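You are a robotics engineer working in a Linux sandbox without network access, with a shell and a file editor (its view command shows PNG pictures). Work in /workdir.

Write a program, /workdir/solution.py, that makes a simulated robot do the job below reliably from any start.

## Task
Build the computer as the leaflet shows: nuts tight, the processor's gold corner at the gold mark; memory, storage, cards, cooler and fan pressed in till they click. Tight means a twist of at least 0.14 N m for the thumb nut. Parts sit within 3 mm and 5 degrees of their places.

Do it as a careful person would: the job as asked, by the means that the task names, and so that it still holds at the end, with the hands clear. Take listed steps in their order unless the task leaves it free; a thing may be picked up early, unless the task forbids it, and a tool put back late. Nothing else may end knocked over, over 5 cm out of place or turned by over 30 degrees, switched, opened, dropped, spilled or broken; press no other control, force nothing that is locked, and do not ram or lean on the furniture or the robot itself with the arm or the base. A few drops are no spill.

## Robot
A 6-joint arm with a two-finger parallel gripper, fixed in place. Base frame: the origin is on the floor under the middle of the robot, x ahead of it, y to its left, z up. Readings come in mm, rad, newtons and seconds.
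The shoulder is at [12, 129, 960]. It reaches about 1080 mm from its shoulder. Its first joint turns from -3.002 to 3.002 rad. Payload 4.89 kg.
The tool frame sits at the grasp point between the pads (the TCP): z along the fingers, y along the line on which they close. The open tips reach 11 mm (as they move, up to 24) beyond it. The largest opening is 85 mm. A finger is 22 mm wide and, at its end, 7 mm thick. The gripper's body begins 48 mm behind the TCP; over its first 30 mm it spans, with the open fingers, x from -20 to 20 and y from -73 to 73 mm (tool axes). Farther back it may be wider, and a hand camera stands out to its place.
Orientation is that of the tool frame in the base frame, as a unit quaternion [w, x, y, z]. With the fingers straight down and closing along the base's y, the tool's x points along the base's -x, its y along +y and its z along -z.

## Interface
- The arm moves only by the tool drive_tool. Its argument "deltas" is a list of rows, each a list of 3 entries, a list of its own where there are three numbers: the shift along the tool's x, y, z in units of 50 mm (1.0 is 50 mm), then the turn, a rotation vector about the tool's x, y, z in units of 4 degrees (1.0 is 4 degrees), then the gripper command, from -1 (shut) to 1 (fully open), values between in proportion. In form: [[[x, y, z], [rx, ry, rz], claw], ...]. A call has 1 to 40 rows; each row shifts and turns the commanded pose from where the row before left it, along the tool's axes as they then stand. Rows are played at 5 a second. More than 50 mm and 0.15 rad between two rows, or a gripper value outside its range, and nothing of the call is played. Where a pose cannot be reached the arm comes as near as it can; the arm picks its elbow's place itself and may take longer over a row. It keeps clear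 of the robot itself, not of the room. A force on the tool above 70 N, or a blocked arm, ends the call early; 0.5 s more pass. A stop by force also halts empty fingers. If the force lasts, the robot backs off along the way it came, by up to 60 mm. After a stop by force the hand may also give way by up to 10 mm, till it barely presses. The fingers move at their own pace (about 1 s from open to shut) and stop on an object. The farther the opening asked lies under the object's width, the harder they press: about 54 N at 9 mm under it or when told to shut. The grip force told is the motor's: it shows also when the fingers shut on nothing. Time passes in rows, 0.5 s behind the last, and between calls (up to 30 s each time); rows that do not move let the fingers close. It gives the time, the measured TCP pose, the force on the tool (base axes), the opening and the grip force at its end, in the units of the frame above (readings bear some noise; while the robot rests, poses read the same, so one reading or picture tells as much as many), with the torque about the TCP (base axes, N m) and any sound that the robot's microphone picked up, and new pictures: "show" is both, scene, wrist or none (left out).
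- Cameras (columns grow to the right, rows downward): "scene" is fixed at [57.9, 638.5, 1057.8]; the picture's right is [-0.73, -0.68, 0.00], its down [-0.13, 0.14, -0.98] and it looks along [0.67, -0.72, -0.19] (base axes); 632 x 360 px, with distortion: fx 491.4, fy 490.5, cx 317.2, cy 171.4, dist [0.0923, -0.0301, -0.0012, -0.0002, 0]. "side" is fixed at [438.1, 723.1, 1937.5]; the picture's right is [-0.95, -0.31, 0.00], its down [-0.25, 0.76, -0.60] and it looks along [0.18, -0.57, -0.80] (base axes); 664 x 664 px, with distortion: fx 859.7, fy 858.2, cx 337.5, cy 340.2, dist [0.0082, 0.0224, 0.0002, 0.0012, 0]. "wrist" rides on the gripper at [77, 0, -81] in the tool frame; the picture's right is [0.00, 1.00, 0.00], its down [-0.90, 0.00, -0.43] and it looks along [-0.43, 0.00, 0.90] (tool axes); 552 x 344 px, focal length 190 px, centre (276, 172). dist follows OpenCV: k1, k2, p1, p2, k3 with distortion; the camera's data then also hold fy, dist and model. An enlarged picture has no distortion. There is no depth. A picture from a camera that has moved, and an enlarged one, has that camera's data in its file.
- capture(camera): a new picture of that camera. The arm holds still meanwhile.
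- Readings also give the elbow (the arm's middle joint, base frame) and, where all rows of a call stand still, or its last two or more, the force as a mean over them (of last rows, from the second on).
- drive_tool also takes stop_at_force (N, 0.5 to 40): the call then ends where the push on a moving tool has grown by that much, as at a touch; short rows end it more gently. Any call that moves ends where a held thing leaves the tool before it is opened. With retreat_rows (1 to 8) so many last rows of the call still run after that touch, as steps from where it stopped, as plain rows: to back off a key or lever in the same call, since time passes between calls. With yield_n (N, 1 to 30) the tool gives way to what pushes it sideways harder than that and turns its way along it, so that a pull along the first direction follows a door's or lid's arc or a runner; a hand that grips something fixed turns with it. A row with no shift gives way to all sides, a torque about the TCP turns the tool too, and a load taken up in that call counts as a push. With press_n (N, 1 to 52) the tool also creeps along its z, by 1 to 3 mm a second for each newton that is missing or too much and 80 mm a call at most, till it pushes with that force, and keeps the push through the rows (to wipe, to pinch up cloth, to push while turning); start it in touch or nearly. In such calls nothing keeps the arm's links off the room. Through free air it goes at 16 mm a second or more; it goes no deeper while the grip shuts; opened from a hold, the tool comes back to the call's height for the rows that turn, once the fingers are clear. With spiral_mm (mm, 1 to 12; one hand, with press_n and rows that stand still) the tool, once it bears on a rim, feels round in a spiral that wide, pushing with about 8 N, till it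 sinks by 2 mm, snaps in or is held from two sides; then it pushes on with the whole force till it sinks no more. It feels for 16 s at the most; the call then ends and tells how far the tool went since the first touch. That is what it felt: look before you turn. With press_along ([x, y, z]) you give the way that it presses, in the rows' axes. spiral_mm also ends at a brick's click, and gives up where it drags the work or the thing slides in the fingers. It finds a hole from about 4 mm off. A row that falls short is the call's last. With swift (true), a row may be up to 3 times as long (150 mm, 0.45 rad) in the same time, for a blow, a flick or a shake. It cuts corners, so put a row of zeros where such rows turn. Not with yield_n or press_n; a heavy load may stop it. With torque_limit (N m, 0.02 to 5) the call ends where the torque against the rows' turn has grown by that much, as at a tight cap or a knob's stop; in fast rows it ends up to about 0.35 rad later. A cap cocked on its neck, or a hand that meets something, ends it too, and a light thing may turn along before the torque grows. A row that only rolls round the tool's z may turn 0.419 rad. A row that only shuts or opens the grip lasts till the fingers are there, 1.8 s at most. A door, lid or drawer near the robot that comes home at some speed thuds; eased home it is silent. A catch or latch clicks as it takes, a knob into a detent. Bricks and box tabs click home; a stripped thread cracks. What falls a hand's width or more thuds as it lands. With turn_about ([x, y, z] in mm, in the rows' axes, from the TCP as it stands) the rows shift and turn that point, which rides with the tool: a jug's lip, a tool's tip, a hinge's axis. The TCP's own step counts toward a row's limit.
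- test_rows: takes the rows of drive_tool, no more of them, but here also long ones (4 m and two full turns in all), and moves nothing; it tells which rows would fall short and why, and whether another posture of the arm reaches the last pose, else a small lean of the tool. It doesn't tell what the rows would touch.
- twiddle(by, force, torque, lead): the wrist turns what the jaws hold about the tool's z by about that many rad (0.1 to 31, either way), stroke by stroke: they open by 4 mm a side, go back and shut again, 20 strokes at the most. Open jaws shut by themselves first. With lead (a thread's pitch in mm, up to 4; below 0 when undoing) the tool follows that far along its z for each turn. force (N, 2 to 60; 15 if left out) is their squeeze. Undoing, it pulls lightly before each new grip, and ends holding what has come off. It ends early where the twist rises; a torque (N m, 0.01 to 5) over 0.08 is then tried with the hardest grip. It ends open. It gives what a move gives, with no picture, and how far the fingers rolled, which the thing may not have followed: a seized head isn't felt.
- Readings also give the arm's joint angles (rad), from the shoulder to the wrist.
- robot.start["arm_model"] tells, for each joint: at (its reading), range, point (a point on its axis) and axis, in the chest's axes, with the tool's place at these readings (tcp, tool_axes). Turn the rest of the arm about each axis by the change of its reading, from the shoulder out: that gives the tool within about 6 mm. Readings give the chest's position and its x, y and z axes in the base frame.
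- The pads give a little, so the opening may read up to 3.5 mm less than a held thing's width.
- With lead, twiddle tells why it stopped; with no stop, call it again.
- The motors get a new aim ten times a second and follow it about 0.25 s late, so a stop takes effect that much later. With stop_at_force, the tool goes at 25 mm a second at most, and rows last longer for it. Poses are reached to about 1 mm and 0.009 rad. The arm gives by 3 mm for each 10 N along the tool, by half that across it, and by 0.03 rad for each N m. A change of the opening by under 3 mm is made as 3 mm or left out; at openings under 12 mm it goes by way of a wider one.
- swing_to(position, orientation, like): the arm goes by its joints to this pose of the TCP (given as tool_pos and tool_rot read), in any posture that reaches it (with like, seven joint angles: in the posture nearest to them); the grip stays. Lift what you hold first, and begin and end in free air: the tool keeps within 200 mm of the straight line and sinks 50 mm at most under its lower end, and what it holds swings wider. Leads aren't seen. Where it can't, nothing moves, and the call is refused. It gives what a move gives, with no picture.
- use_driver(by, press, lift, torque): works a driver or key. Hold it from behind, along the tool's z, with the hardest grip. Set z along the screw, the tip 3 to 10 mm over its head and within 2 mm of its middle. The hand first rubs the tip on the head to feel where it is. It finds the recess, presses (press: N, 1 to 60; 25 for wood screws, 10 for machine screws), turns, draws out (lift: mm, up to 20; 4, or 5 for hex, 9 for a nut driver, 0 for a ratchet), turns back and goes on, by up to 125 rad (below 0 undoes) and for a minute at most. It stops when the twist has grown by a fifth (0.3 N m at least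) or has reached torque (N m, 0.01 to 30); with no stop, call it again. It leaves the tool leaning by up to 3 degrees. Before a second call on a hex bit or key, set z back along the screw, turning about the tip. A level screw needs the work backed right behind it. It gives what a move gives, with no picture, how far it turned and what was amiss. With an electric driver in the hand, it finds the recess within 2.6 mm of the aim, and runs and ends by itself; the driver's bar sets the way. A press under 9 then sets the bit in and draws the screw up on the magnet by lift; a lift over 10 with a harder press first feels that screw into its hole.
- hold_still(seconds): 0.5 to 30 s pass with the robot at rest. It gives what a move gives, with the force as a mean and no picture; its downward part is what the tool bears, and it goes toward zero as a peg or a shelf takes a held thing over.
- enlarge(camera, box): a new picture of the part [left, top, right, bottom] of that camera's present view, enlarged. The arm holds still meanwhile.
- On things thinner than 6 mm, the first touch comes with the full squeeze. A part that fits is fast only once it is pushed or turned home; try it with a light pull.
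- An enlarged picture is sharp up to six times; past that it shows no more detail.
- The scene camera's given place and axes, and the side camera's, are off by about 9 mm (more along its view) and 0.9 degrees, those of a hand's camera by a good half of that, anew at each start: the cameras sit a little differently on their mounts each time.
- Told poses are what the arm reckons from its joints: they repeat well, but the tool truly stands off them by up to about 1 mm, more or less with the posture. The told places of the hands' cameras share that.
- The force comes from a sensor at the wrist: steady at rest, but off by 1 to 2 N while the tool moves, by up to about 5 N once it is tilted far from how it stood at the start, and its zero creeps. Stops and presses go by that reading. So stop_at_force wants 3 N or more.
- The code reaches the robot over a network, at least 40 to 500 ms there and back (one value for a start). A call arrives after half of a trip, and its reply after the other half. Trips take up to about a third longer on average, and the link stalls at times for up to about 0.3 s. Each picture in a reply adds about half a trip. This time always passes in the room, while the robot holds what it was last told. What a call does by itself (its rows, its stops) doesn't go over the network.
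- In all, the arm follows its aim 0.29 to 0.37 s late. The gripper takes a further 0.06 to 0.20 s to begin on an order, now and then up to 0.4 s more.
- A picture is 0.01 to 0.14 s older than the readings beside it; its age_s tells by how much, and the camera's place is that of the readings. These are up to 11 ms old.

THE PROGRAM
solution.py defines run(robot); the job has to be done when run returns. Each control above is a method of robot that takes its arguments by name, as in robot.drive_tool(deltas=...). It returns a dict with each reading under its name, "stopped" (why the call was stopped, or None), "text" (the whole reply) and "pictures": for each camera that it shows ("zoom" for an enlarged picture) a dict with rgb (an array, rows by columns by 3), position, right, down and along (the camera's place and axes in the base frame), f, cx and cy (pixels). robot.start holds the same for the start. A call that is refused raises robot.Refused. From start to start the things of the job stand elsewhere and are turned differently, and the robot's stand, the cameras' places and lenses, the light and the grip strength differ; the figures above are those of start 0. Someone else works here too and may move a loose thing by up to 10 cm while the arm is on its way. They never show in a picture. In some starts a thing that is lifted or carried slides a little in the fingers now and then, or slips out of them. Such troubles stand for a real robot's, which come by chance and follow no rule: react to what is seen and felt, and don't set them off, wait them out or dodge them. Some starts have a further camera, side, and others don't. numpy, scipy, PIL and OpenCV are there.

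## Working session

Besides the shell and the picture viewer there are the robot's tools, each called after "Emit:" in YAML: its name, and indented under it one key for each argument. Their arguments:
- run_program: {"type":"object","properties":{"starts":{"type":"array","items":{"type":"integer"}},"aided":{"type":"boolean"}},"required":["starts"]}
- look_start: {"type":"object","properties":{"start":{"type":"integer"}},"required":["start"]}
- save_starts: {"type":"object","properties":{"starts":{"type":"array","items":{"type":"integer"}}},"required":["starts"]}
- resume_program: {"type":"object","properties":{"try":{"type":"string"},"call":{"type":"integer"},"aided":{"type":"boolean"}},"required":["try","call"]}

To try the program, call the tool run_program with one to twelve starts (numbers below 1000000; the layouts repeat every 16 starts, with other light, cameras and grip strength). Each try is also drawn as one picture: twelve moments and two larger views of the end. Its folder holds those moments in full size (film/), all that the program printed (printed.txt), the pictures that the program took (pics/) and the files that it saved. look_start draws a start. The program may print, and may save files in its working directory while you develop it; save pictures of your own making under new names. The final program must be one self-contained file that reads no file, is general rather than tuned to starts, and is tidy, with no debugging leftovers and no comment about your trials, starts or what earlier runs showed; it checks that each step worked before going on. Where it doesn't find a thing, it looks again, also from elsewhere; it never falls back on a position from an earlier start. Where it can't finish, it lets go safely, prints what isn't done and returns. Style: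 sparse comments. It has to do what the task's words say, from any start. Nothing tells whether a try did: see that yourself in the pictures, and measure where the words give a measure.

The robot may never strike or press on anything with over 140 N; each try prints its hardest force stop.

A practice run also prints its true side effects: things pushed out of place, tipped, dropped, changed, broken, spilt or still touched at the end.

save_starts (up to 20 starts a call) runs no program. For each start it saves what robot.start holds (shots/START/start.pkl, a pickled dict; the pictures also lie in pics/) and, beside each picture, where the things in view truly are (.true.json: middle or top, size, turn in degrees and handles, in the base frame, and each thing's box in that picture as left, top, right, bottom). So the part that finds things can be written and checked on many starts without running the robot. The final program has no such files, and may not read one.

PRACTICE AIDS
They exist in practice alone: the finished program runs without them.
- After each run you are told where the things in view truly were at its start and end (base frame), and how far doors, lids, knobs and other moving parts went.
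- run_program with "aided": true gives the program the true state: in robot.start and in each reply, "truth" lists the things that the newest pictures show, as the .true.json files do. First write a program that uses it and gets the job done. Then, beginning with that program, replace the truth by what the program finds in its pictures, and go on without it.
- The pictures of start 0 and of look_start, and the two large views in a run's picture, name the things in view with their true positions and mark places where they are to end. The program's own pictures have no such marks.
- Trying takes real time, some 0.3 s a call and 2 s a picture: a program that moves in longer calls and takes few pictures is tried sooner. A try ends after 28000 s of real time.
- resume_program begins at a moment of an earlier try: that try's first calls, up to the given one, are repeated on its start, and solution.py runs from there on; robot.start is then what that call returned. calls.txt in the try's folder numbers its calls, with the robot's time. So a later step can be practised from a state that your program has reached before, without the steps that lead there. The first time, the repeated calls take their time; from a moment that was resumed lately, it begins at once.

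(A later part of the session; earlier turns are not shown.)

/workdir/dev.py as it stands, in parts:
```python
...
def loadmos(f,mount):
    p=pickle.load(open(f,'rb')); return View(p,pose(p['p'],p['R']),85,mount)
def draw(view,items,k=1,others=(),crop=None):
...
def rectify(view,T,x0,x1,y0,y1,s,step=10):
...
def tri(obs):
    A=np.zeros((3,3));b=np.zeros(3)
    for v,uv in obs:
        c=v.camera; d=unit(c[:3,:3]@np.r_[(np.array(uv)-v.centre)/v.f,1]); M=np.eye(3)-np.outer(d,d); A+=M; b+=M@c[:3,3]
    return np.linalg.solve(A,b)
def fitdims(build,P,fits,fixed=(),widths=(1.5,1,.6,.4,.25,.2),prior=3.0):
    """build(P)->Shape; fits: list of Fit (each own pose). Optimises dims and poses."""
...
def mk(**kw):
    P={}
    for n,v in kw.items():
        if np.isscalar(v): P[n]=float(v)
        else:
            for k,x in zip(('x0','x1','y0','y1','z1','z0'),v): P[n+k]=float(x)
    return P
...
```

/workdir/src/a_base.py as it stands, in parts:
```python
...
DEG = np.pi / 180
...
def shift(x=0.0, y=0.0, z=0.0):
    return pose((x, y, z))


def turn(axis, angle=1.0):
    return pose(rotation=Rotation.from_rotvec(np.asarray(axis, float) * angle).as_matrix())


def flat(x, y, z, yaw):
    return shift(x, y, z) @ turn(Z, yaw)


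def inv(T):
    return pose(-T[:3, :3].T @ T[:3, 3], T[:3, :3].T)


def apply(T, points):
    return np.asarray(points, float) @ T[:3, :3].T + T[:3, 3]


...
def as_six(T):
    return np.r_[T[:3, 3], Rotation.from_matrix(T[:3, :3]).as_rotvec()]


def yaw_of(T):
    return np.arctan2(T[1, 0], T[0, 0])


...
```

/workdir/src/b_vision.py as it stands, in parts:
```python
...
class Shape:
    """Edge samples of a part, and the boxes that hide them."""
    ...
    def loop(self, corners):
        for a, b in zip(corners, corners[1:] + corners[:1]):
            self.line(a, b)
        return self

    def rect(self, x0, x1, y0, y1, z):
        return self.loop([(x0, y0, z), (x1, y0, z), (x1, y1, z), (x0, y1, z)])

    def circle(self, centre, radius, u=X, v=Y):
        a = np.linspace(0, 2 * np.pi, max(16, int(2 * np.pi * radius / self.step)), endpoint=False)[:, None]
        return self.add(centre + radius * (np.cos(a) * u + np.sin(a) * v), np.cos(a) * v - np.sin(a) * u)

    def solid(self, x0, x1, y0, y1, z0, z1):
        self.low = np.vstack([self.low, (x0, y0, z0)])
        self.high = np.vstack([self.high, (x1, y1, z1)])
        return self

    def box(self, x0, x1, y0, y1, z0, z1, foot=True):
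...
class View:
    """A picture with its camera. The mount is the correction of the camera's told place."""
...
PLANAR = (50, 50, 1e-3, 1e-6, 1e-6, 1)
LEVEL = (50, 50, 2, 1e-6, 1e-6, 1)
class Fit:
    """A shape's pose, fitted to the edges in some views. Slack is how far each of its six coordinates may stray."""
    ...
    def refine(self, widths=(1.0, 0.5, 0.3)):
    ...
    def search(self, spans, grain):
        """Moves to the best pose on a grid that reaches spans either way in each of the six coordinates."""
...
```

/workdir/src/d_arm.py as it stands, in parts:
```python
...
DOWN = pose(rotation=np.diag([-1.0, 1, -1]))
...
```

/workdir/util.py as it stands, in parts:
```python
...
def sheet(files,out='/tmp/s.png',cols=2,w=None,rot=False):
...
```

```bash
cd /workdir; python3 - <<'E'
from dev import *
mount,bT=pickle.load(open('cal/cal10.pkl','rb'))
V={n:loadmos('runs/004_start10/%s.pkl'%n,mount) for n in 'coolA coolB coolC fanA fanB'.split()}
T=pickle.load(open('cal/cool10.pkl','rb'))
def fan(P):
    s=Shape(); s.box(-P['w'],P['w'],-P['t'],P['t'],0,P['h'])
    for y in(-P['t'],P['t']): s.circle((0,y,P['h']/2),P['r'],X,Z)
    return s
Pf=mk(w=40,t=12.5,h=80,r=37)
ff=Fit(fan(Pf),flat(561.6,252.3,740,-8*DEG),list(V.values()),PLANAR); ff.search((3,3,0,0,0,.3),1.0); ff.refine()
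print(ff.T[:3,3],yaw_of(ff.T)/DEG,ff.support)
def cool(P):
    s=Shape(1.5)
    s.box(-P['cx'],P['cx'],-P['cy'],P['cy'],0,P['cz'])
    s.box(-P['sx'],P['sx'],-P['sy'],P['sy'],P['cz'],P['sz'])
    for x in(-P['hx'],P['hx']): s.circle((x,0,P['cz']),P['hr']).circle((x,0,P['sz']),P['hr'])
    s.box(-P['fx'],P['fx'],-P['fy'],P['fy'],P['f0'],P['f1'])
    s.box(P['fx'],P['kx'],-P['ky'],P['ky'],P['k0'],P['k1'])
    for g in(1,-1):
        a,b=sorted((g*P['ki'],g*P['ky'])); s.box(P['fx'],P['kx'],a,b,P['k1'],P['k2'],foot=False)
        a,b=sorted((g*P['li'],g*P['ki'])); s.box(P['lx'],P['kx'],a,b,P['k1'],P['k2'],foot=False)
    return s
P=mk(cx=19.6,cy=21.5,cz=5.5,sx=41.6,sy=9,sz=8.2,hx=34,hr=2.8,fx=19.9,fy=40.5,f0=31.3,f1=105,kx=48.7,ky=43,k0=26.6,k1=29.6,ki=40.5,k2=64,li=36,lx=46)
f=Fit(cool(P),T,list(V.values()),(3,3,3,.05,.05,.05),others=[(ff.shape,ff.T)]); f.refine((1.5,1,.5))
P=fitdims(cool,P,[f],widths=(.8,.6,.4,.25,.2),prior=1.0); f.refine(); print(f.T,f.support)
ff.others=[(f.shape,f.T)]; Pf=fitdims(fan,Pf,[ff],widths=(1,.6,.4,.25)); print(ff.T[:3,3],yaw_of(ff.T)/DEG)
pickle.dump(f.T,open('cal/cool10.pkl','wb'))
ims=[draw(V[n],[(f.shape,f.T)],2,[(ff.shape,ff.T)],30) for n in('coolA','coolB','coolC','fanA')]
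sheet(ims,'/tmp/s.png',2,800)
def cpu(P):
    s=Shape(1.0); s.box(-P['x'],P['x'],-P['y'],P['y'],0,P['z']); s.box(-P['lx'],P['lx'],-P['ly'],P['ly'],P['z'],P['lz'])
    return s
Pc=mk(x=18.75,y=22.5,z=1.3,lx=15.5,ly=18,lz=4.2)
fc=Fit(cpu(Pc),flat(552.1,174.5,752,-90*DEG),[V['fanA'],V['fanB']],LEVEL); fc.refine()
Pc=fitdims(cpu,Pc,[fc],widths=(.6,.4,.25,.2)); print(fc.T[:3,3],yaw_of(fc.T)/DEG)
sheet([draw(V[n],[(fc.shape,fc.T)],4,(),60) for n in('fanA','fanB')]+[rectify(V['fanB'],fc.T@shift(z=Pc['lz']),-35,35,-35,35,10)],'/tmp/s2.png',3,560)
E
```

```text
[561.84 252.3  740.  ] -9.190490009129912 0.6964818127608825
cx=19.91 cy=21.96 cz=5.81 sx=42.03 sy=8.92 sz=8.62 hx=34.00 hr=3.10 fx=19.96 fy=41.44 f0=31.60 f1=104.36 kx=48.87 ky=42.98 k0=26.77 k1=29.74 ki=39.27 k2=64.27 li=34.68 lx=46.36
[[ -0.97   0.05  -0.25 580.16]
 [ -0.25   0.01   0.97 318.19]
 [  0.05   1.     0.   782.08]
 [  0.     0.     0.     1.  ]] 0.9260162601626016
w=39.55 t=12.49 h=79.37 r=37.75
[561.52 252.38 740.  ] -9.054563988407033
x=18.38 y=22.44 z=1.19 lx=15.52 ly=18.23 lz=4.19
[551.95 174.36 752.79] -89.97408685917331
```

View /tmp/s.png

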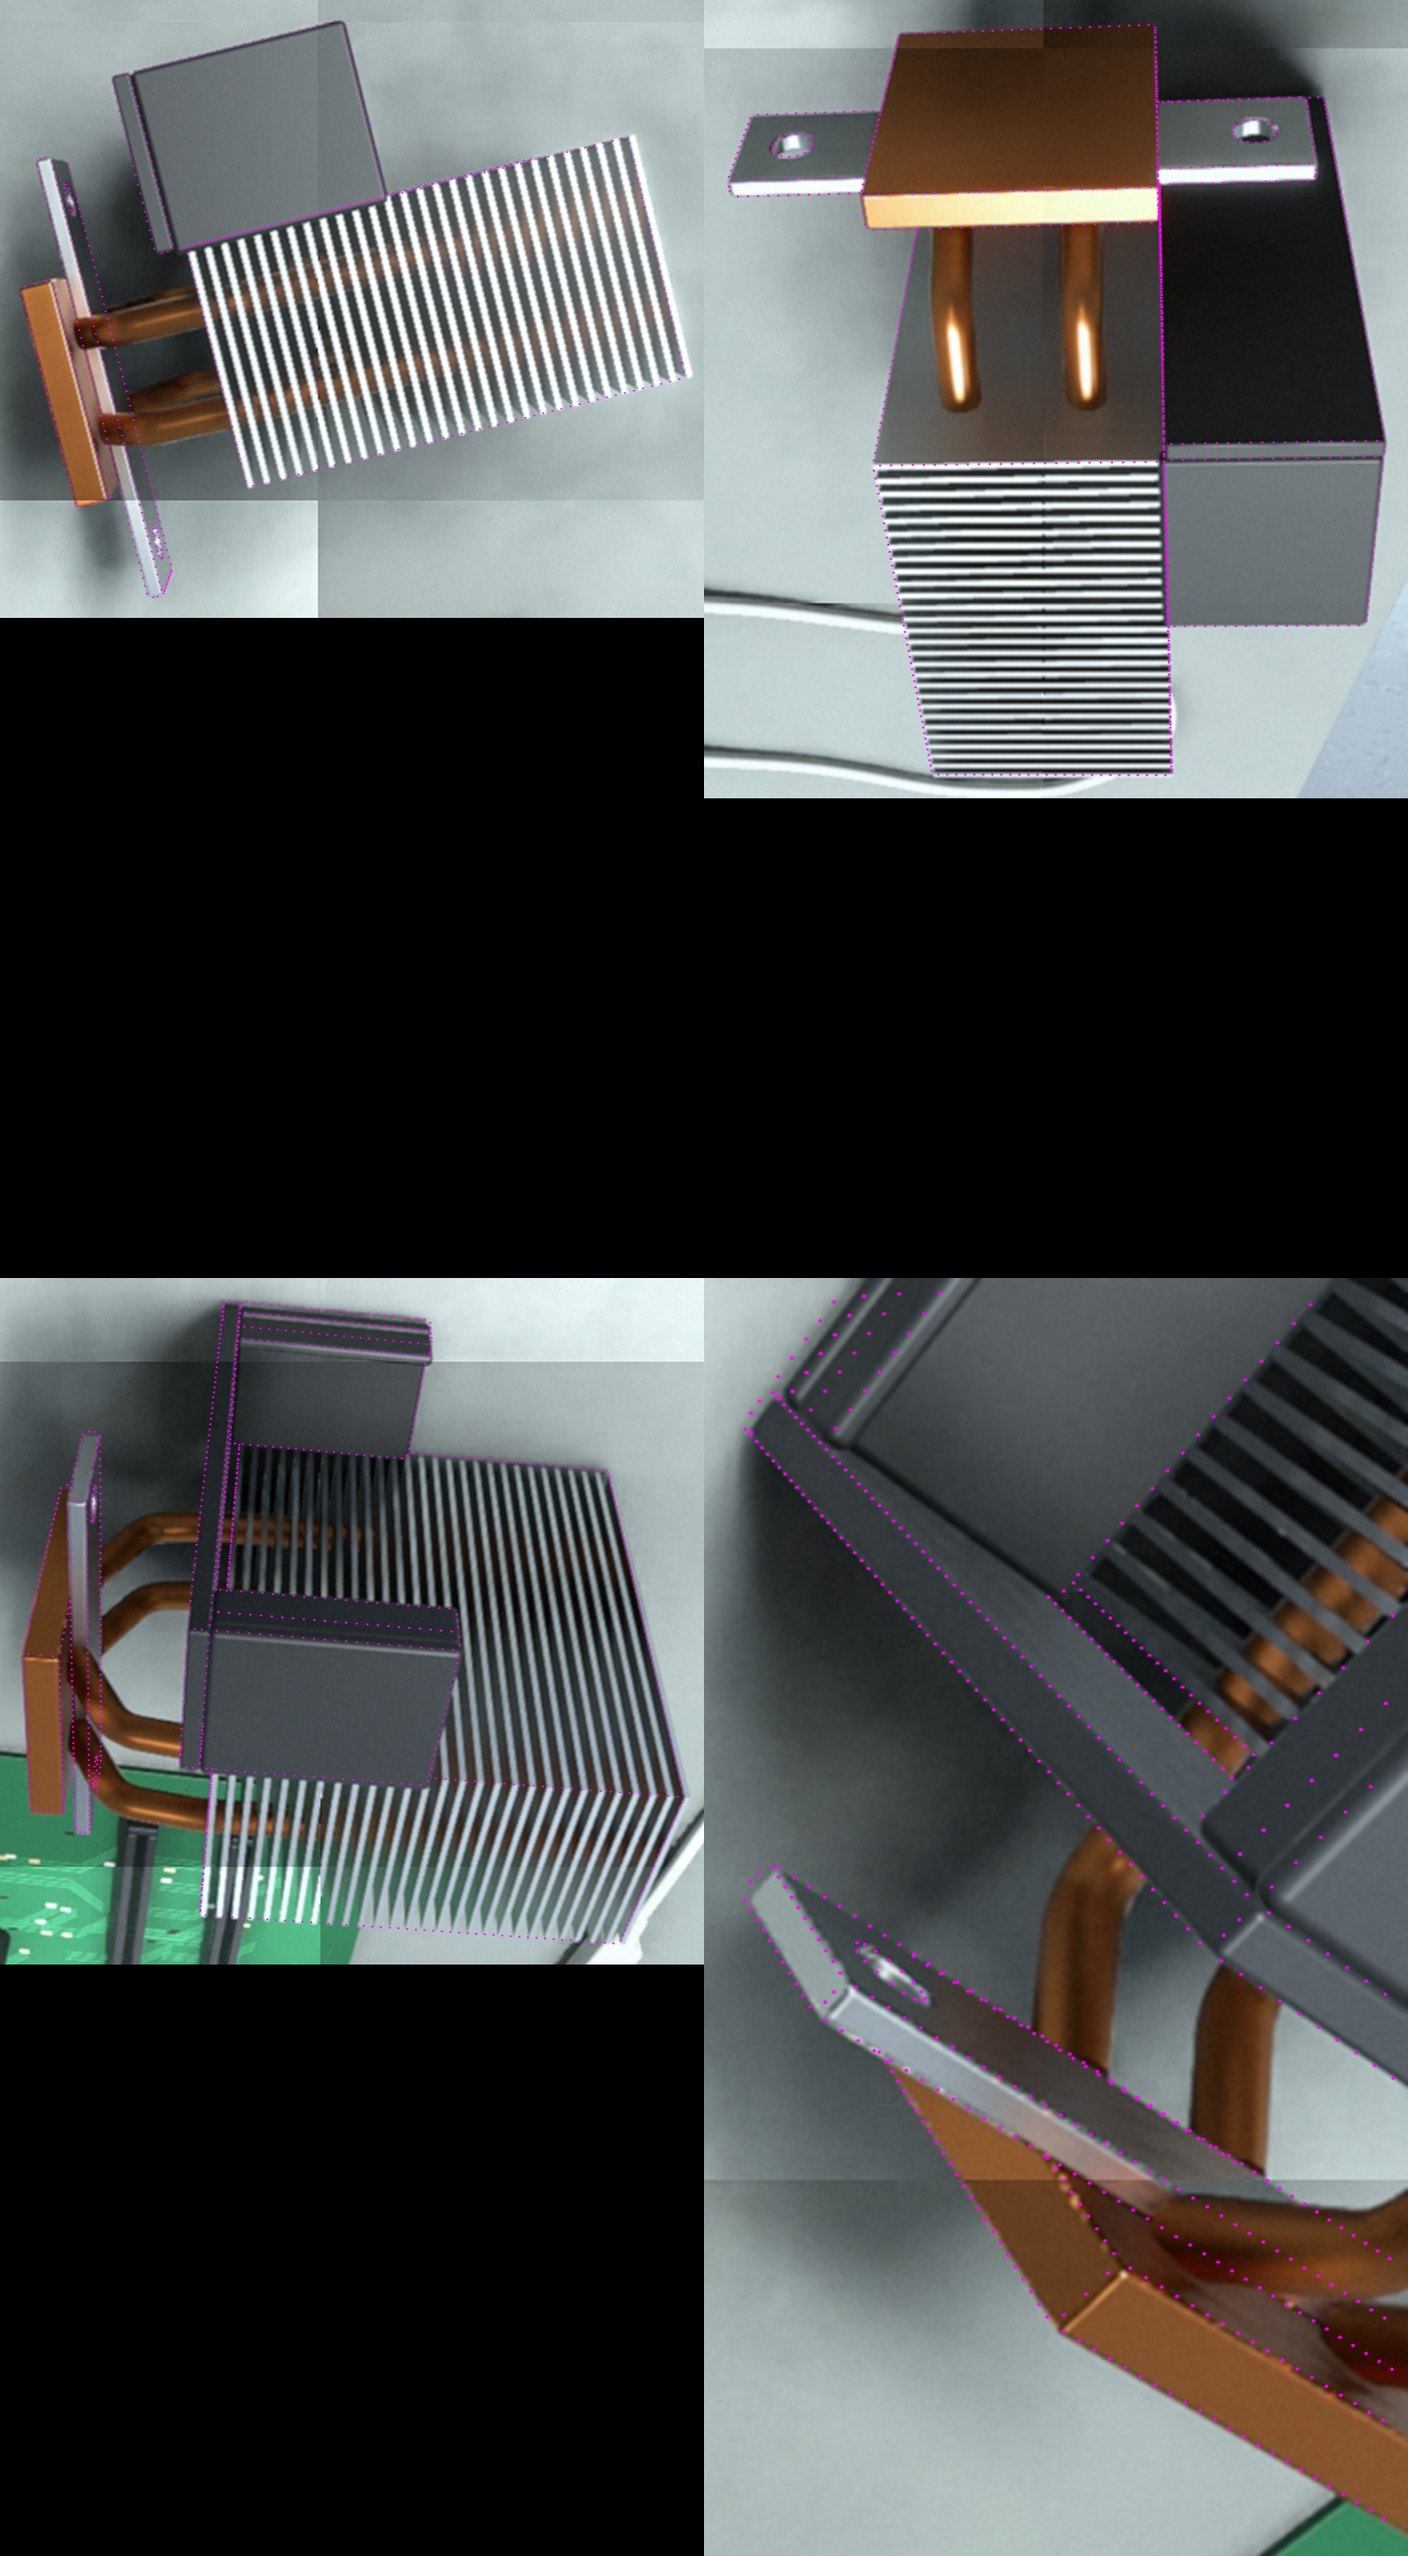

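View /tmp/s2.png

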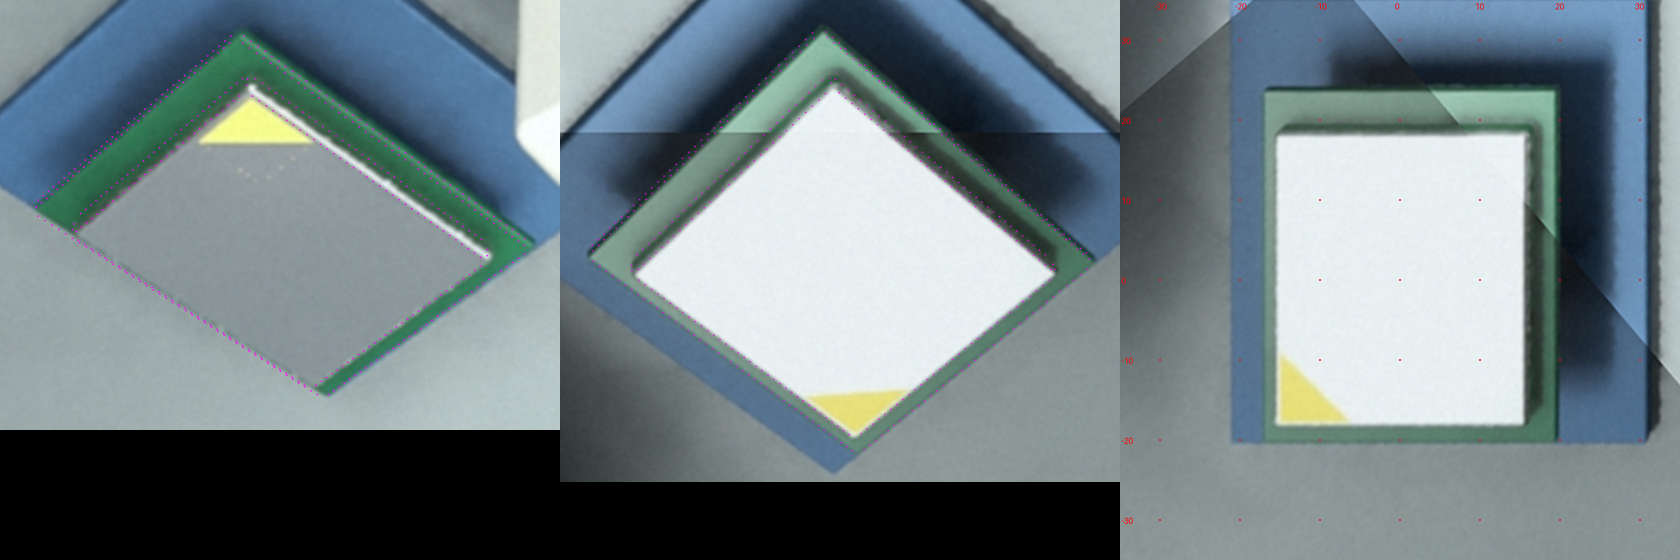

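```bash
cd /workdir
python3 - <<'E'
from util import *
sheet(['runs/004_start10/rack%s.png'%k for k in 'ABCD'],'/tmp/s.png',2,950)
E
```

```text
(no output)
```

View /tmp/s.png

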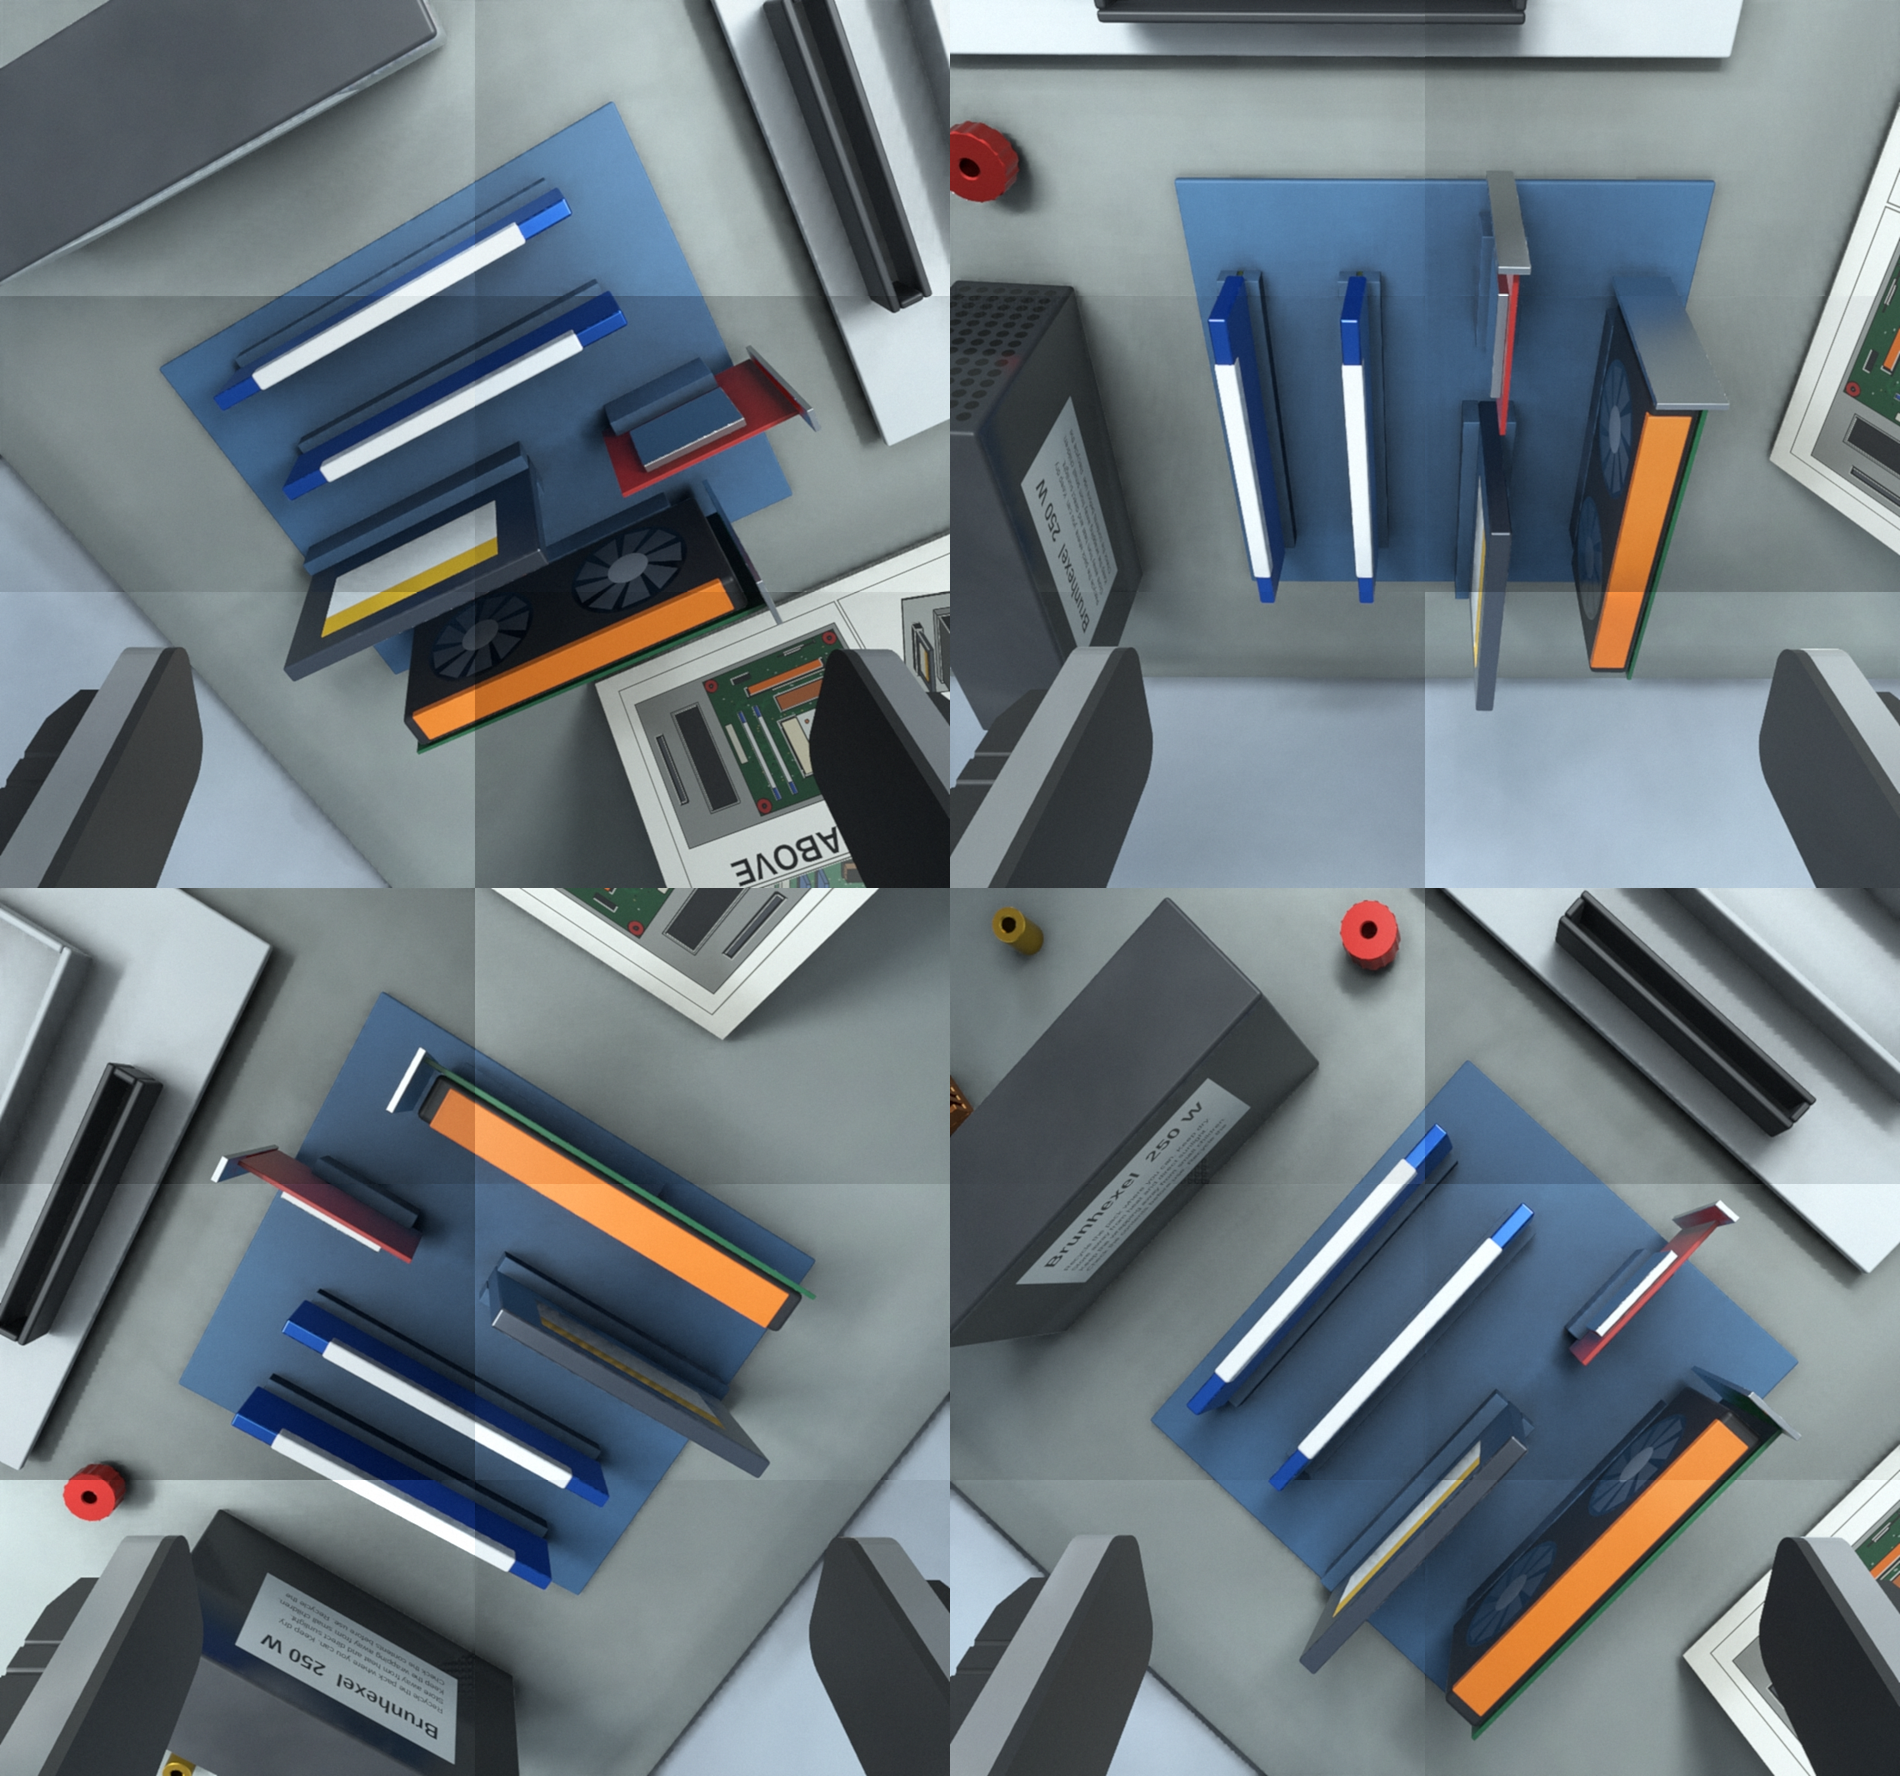

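```bash
cd /workdir; ls runs/003_start0 runs/002_start0 | head -60; python3 - <<'E'
from PIL import Image
import glob
for f in sorted(glob.glob('runs/00[23]_start0/*.png')): print(f,Image.open(f).size)
E
```

```text
runs/002_start0:
calls.txt
film
film.png
pics
printed.txt
solution.py

runs/003_start0:
board.pkl
board.png
calls.txt
cool.pkl
cool.png
film
film.png
leaf.pkl
leaf.png
pics
printed.txt
psu.pkl
psu.png
rack.pkl
rack.png
solution.py
tray.pkl
tray.png
runs/002_start0/film.png (1280, 1000)
runs/003_start0/board.png (1104, 1032)
runs/003_start0/cool.png (1104, 1032)
runs/003_start0/film.png (1280, 1000)
runs/003_start0/leaf.png (2208, 1376)
runs/003_start0/psu.png (1104, 1032)
runs/003_start0/rack.png (1104, 1032)
runs/003_start0/tray.png (1104, 1032)
```

```bash
cd /workdir; python3 - <<'E'
from PIL import Image
im=Image.open('runs/003_start0/leaf.png').rotate(180); im.resize((1104,688)).save('/tmp/s.png')
E
```

```text
(no output)
```

View /tmp/s.png

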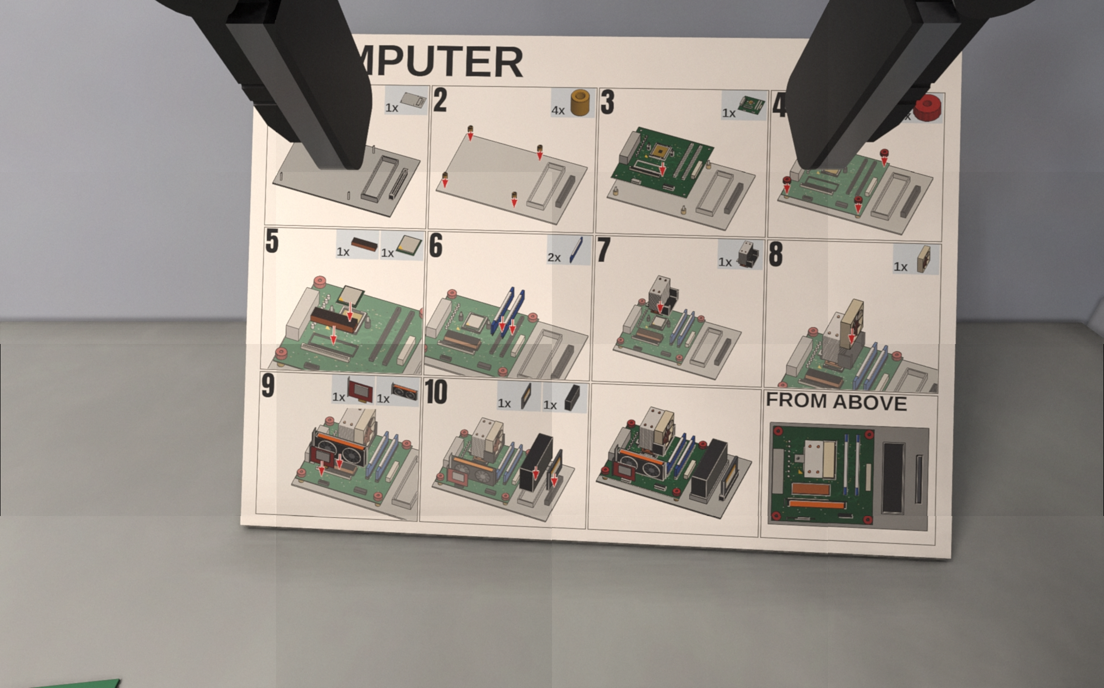

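```bash
cd /workdir; python3 - <<'E'
from dev import *
mount,bT=pickle.load(open('cal/cal10.pkl','rb')); tr=pickle.load(open('cal/tray10.pkl','rb')); 
tr=tr if isinstance(tr,np.ndarray) else tr[0]
print(tr)
V={k:loadmos('runs/004_start10/rack%s.pkl'%k,mount) for k in 'ABCD'}
O=dict(A=(0,0),B=(950,0),C=(0,888),D=(950,888))
def t(name,**kw):
    p=tri([(V[k],(np.array(u)-O[k])*1104/950) for k,u in kw.items()]); print(name,apply(inv(tr),p)+[0,0,7])
t('or1',A=(722,578),B=(1646,414),C=(430,1122),D=(1718,1420))
t('or2',A=(738,608),B=(1692,416),C=(448,1087),D=(1747,1447))
t('or3',A=(424,740),B=(1622,668),D=(1480,1715))
t('or4',A=(412,716),B=(1592,668),D=(1453,1690))
t('br1',B=(1657,403),C=(388,1108),D=(1750,1395)); t('br2',B=(1728,405),C=(423,1049),D=(1800,1437))
t('pcb',A=(419,751),B=(1631,678),C=(815,1297),D=(1476,1737))
t('shroud low',A=(671,493),B=(1608,308)); t('br low',A=(704,482),B=(1613,283),D=(1694,1368))
t('net pcb',A=(624,495),B=(1502,432),C=(411,1261),D=(1585,1364))
t('net pcb low',A=(603,438),D=(1570,1348))
t('nb1',A=(808,410),B=(1499,271),C=(214,1179),D=(1719,1204));t('nb2',A=(818,428),B=(1530,271),C=(223,1159),D=(1737,1220))
t('nb low',A=(748,348),B=(1488,172),D=(1674,1222))
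t('hs',A=(646,471),C=(379,1250),D=(1597,1333)); t('hs2',A=(746,423),C=(282,1195),D=(1674,1253))
t('mem',A=(626,320),B=(1358,321),C=(290,1318),D=(1534,1215)); t('white',A=(582,347),B=(1361,366),C=(330,1342),D=(1502,1247))
t('mem end',A=(291,500),B=(1373,602),C=(607,1495),D=(1281,1490))
t('drive',A=(546,557),B=(1508,534),C=(500,1312),D=(1526,1448)); t('drive2',A=(290,681),B=(1492,710),C=(769,1466),D=(1313,1673))
t('rail',A=(597,280),B=(1340,272)); t('railn',A=(703,360),B=(1482,210));t('raild',A=(521,443),B=(1463,402),D=(1496,1391))
t('psu',B=(977,430),D=(1260,990),A=(437,35)); t('psu low',B=(1073,286),D=(1319,1065),C=(221,1510))
t('fanc',A=(627,568),B=(1614,420),D=(1636,1465)); t('fanc2',A=(482,634),D=(1533,1573))
E
```

```text
[[  0.     1.    -0.   721.89]
 [ -1.     0.     0.    -6.2 ]
 [  0.     0.     1.   749.68]
 [  0.     0.     0.     1.  ]]
or1 [304.67  91.46  66.86]
or2 [304.42 103.09  68.84]
or3 [423.73 102.79  68.07]
or4 [422.67  91.15  68.42]
br1 [293.84  89.81  77.05]
br2 [293.85 108.13  77.87]
pcb [429.57 106.86  68.19]
shroud low [307.3   91.49   4.99]
br low [294.04  89.72  11.43]
net pcb [319.66  52.26  57.59]
net pcb low [319.29  51.    15.79]
nb1 [259.1   46.42  69.9 ]
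nb2 [258.86  53.35  70.32]
nb low [259.11  47.94   8.13]
hs [309.73  49.27  54.51]
hs2 [275.37  49.26  54.72]
mem [294.15   8.35  34.49]
white [309.96   8.39  36.13]
mem end [425.34   8.52  35.79]
drive [350.41  54.71  69.47]
drive2 [450.03  55.38  69.45]
rail [295.48   0.45   2.39]
railn [274.05  47.15   1.56]
raild [349.92  43.7    1.99]
psu [303.42 -92.53  78.01]
psu low [304.27 -92.71  -2.71]
fanc [333.04  92.64  35.46]
fanc2 [387.8   89.32  43.56]
```

```bash
cd /workdir; cat > /tmp/m1.py <<'E'
from dev import *
mount,bT=pickle.load(open('cal/cal10.pkl','rb')); tr=pickle.load(open('cal/tray10.pkl','rb')); R=tr@shift(z=-7)
V=[loadmos('runs/004_start10/rack%s.pkl'%k,mount) for k in 'ABCD']
def gpu(P):
    s=Shape(1.5)
    s.box(P['px0'],P['px1'],-.8,.8,P['pz0'],P['pz1'])
    s.box(P['sx0'],P['sx1'],P['sy0'],-.8,P['sz0'],P['sz1'])
    s.rect(P['ox0'],P['ox1'],P['oy0'],P['oy1'],P['oz'])
    s.box(P['bx0'],P['bx1'],P['by0'],P['by1'],P['bz0'],P['bz1'])
    return s
def net(P):
    s=Shape(1.5)
    s.box(P['px0'],P['px1'],-.8,.8,P['pz0'],P['pz1'])
    s.box(P['sx0'],P['sx1'],P['sy0'],-.8,P['sz0'],P['sz1'])
    s.box(P['bx0'],P['bx1'],P['by0'],P['by1'],P['bz0'],P['bz1'])
    return s
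def mem(P):
    s=Shape(1.5); s.box(-P['x'],P['x'],-P['y'],P['y'],P['z0'],P['z1']); s.box(-P['wx'],P['wx'],-P['wy'],P['wy'],P['wz0'],P['wz1']); return s
def drive(P):
    s=Shape(1.5); s.box(-P['x'],P['x'],-P['y'],P['y'],0,P['z'])
    for y in(-P['y'],P['y']): s.loop([(-P['lx'],y,P['l0']),(P['lx'],y,P['l0']),(P['lx'],y,P['l1']),(-P['lx'],y,P['l1'])])
    return s
def psu(P): return Shape(2).box(-P['x'],P['x'],-P['y'],P['y'],0,P['z'])
rails=Shape().solid(291,427,-40,-27,0,6).solid(291,427,0,13,0,6).solid(349,449,44,61,0,10).solid(274,314,47,59,0,6).solid(300,390,101,113,0,6)
Pg=mk(px0=-50.5,px1=84.5,pz0=7,pz1=68,sx0=-44,sx1=81,sy0=-17,sz0=9,sz1=67,ox0=-40.5,ox1=78.5,oy0=-15.6,oy1=-4,oz=68,bx0=-52,bx1=-50.8,by0=-17,by1=1.3,bz0=10,bz1=77.5)
Pn=mk(px0=-34,px1=25.6,pz0=7,pz1=57.5,sx0=-18.6,sx1=15.7,sy0=-3.6,sz0=26,sz1=54.5,bx0=-35.5,bx1=-34.3,by0=-6,by1=1,bz0=8,bz1=70)
Pm=mk(x=66,y=2.6,z0=7,z1=35,wx=50,wy=2.8,wz0=33,wz1=36.2); Pd=mk(x=50,y=3.5,z=69.6,lx=35,l0=21,l1=57); Pp=mk(x=20,y=75,z=82)
S=(2,2,1e-3,.03,1e-6,.02)
F=dict(g=Fit(gpu(Pg),R@shift(345,107,0),V,S),n=Fit(net(Pn),R@shift(294,52.8,0),V,S),m1=Fit(mem(Pm),R@shift(359.5,7,0),V,S),m2=Fit(mem(Pm),R@shift(359.5,-33,0),V,S),d=Fit(drive(Pd),R@shift(400,53,0),V,S),p=Fit(psu(Pp),flat(606,-382,740,-3*DEG),V,PLANAR))
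for it in range(2):
    for k,f in F.items():
        f.others=[(rails,R)]+[(o.shape,o.T) for j,o in F.items() if j!=k]; f.refine((1.5,1,.5))
w=(1.2,.8,.5,.3,.2)
Pg=fitdims(gpu,Pg,[F['g']],widths=w,prior=1.5); Pn=fitdims(net,Pn,[F['n']],widths=w,prior=1.5); Pm=fitdims(mem,Pm,[F['m1'],F['m2']],widths=w,prior=1.5); Pd=fitdims(drive,Pd,[F['d']],widths=w,prior=1.5); Pp=fitdims(psu,Pp,[F['p']],widths=w,prior=1.5)
for k,f in F.items(): f.refine((.3,)); print(k,as_six(inv(R)@f.T)*[1,1,1,57.3,57.3,57.3],round(f.support,2))
pickle.dump((Pg,Pn,Pm,Pd,{k:f.T for k,f in F.items()}),open('cal/rack10.pkl','wb'))
ims=[draw(v,[(f.shape,f.T) for k,f in F.items() if k!='p'],2,[(rails,R)],20) for v in V[:1]+V[3:]]
sheet(ims,'/tmp/s.png',2,950)
E
python3 - < /tmp/m1.py
```

```text
px0=-50.50? px1=84.66? pz0=7.05? pz1=68.58 sx0=-44.73? sx1=81.32? sy0=-15.52 sz0=-0.03 sz1=68.41 ox0=-40.14? ox1=78.04? oy0=-15.35 oy1=-2.93 oz=68.28 bx0=-52.19? bx1=-50.20? by0=-17.20 by1=1.48 bz0=9.71? bz1=76.79
px0=-33.94? px1=25.78? pz0=5.92? pz1=57.89 sx0=-19.08? sx1=15.95? sy0=-3.77 sz0=25.20? sz1=52.46 bx0=-35.93? bx1=-34.00? by0=-5.75 by1=1.85 bz0=9.40? bz1=70.15?
x=66.13 y=2.77 z0=7.97 z1=35.59 wx=49.98 wy=3.22 wz0=36.00 wz1=36.01
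x=49.77 y=3.46 z=69.39 lx=35.29 l0=24.71 l1=61.52
x=19.62 y=74.73 z=81.62
g [345.07 107.8   -0.     1.18   0.    -0.  ] 0.91
n [293.77  52.64  -0.     0.62   0.     0.05] 0.93
m1 [359.94   6.92   0.     1.9   -0.    -0.02] 0.94
m2 [359.98 -33.28  -0.     1.66   0.     0.02] 0.95
d [399.91  52.74   0.    -0.08   0.    -0.06] 0.87
p [ 377.04 -116.61   -3.78    0.12    0.15   86.98] 0.87
```

View /tmp/s.png

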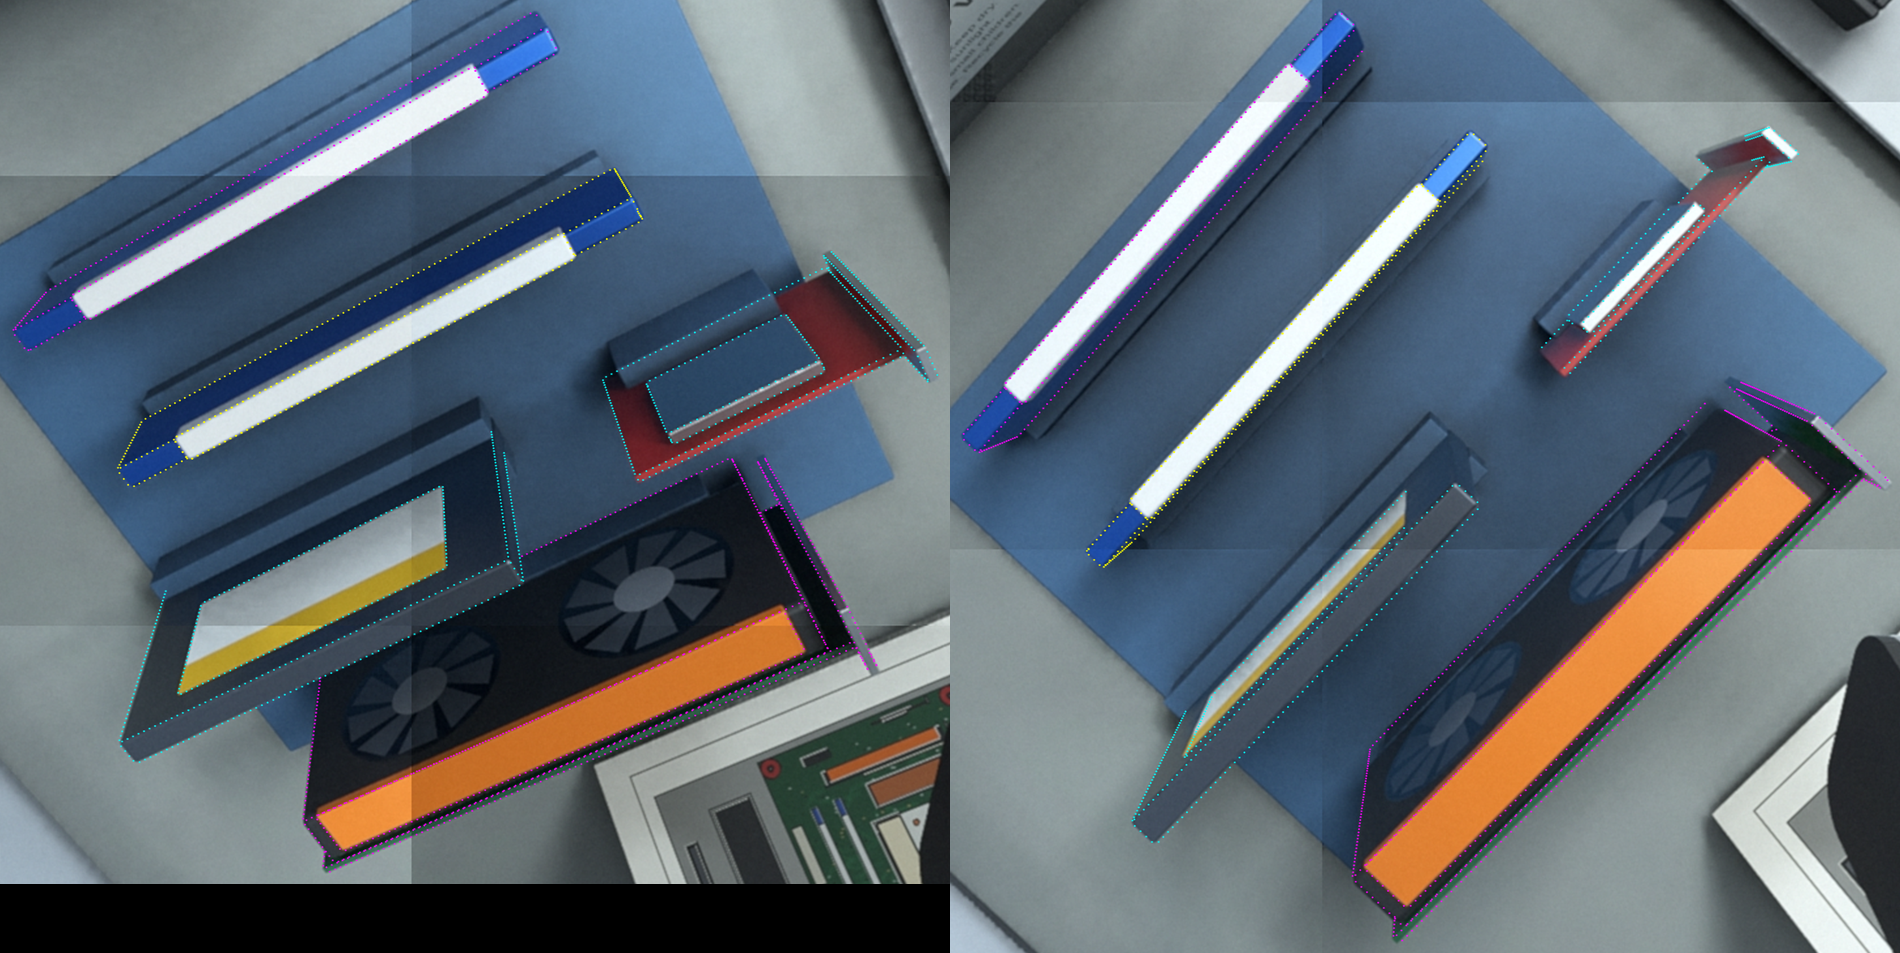

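```bash
cd /workdir; cat > /tmp/m2.py <<'E'
from dev import *
tray=flat(721.9,-6.2,740,-90*DEG)
def hand(yaw,tilt=0): return turn(Z,yaw)@turn(Y,-tilt)@DOWN
Pg,Pn,Pm,Pd,TT=pickle.load(open('cal/rack10.pkl','rb'))
ims=[]
for name,(x,y,z),T,rng in(('gpu',(357,100,75),TT['g'],(-60,95,-8,82)),('net',(290,53,57),TT['n'],(-45,35,-8,75)),('mem',(359,-33,45),TT['m2'],(-75,75,-8,45))):
    G=tray@shift(x,y,z)@hand(0); held=inv(G)@T
    for k in(0,1):
        p=pickle.load(open('runs/006_start10/%s%d.pkl'%(name,k),'rb')); v=View(p,p['tool'],5,np.eye(4))
        P=dict(gpu=Pg,net=Pn,mem=Pm)[name]
        if name=='mem': s=Shape(1).box(-66.3,66.3,-2.8,2.8,7,35.6)
        else:
            s=Shape(1).box(P['px0'],P['px1'],-.8,.8,7,P['pz1']).box(P['bx0'],P['bx1'],P['by0'],P['by1'],9.5,P['bz1'])
            s.box(P['sx0'],P['sx1'],P['sy0'],-.8,9 if name=='gpu' else P['sz0'],P['sz1'])
        T0=p['tool']@held
        v.blocked=lambda pts,o=():np.zeros(len(pts),bool)
        f=Fit(s,T0,[v],(30,15,30,.02,.03,.03)); f.search((20,0,20,0,0,0),1.0); f.refine((1.5,1,.5,.3)); print(name,k,as_six(inv(T0)@f.T),f.support)
        ims.append(rectify(v,f.T@turn(X,np.pi/2),*rng,5.5))
sheet(ims[:2]+ims[4:],'/tmp/s.png',2,850); sheet(ims[2:4],'/tmp/s2.png',2,600)
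E
python3 - < /tmp/m2.py
```

```text
gpu 0 [-13.41 -16.32  -2.18   0.03   0.01   0.03] 0.6860902255639098
gpu 1 [-13.11  -8.58  -3.96   0.07   0.02   0.06] 0.7369747899159664
net 0 [-14.35  -8.01  -2.5    0.05   0.     0.03] 0.8866749688667497
net 1 [-12.33  -9.7   -3.5    0.02   0.     0.01] 0.8584202682563339
mem 0 [-14.49  -7.45  -3.4    0.02   0.01   0.01] 0.7650862068965517
mem 1 [-13.35  -7.69  -4.81   0.01   0.02   0.04] 0.7878787878787878
```

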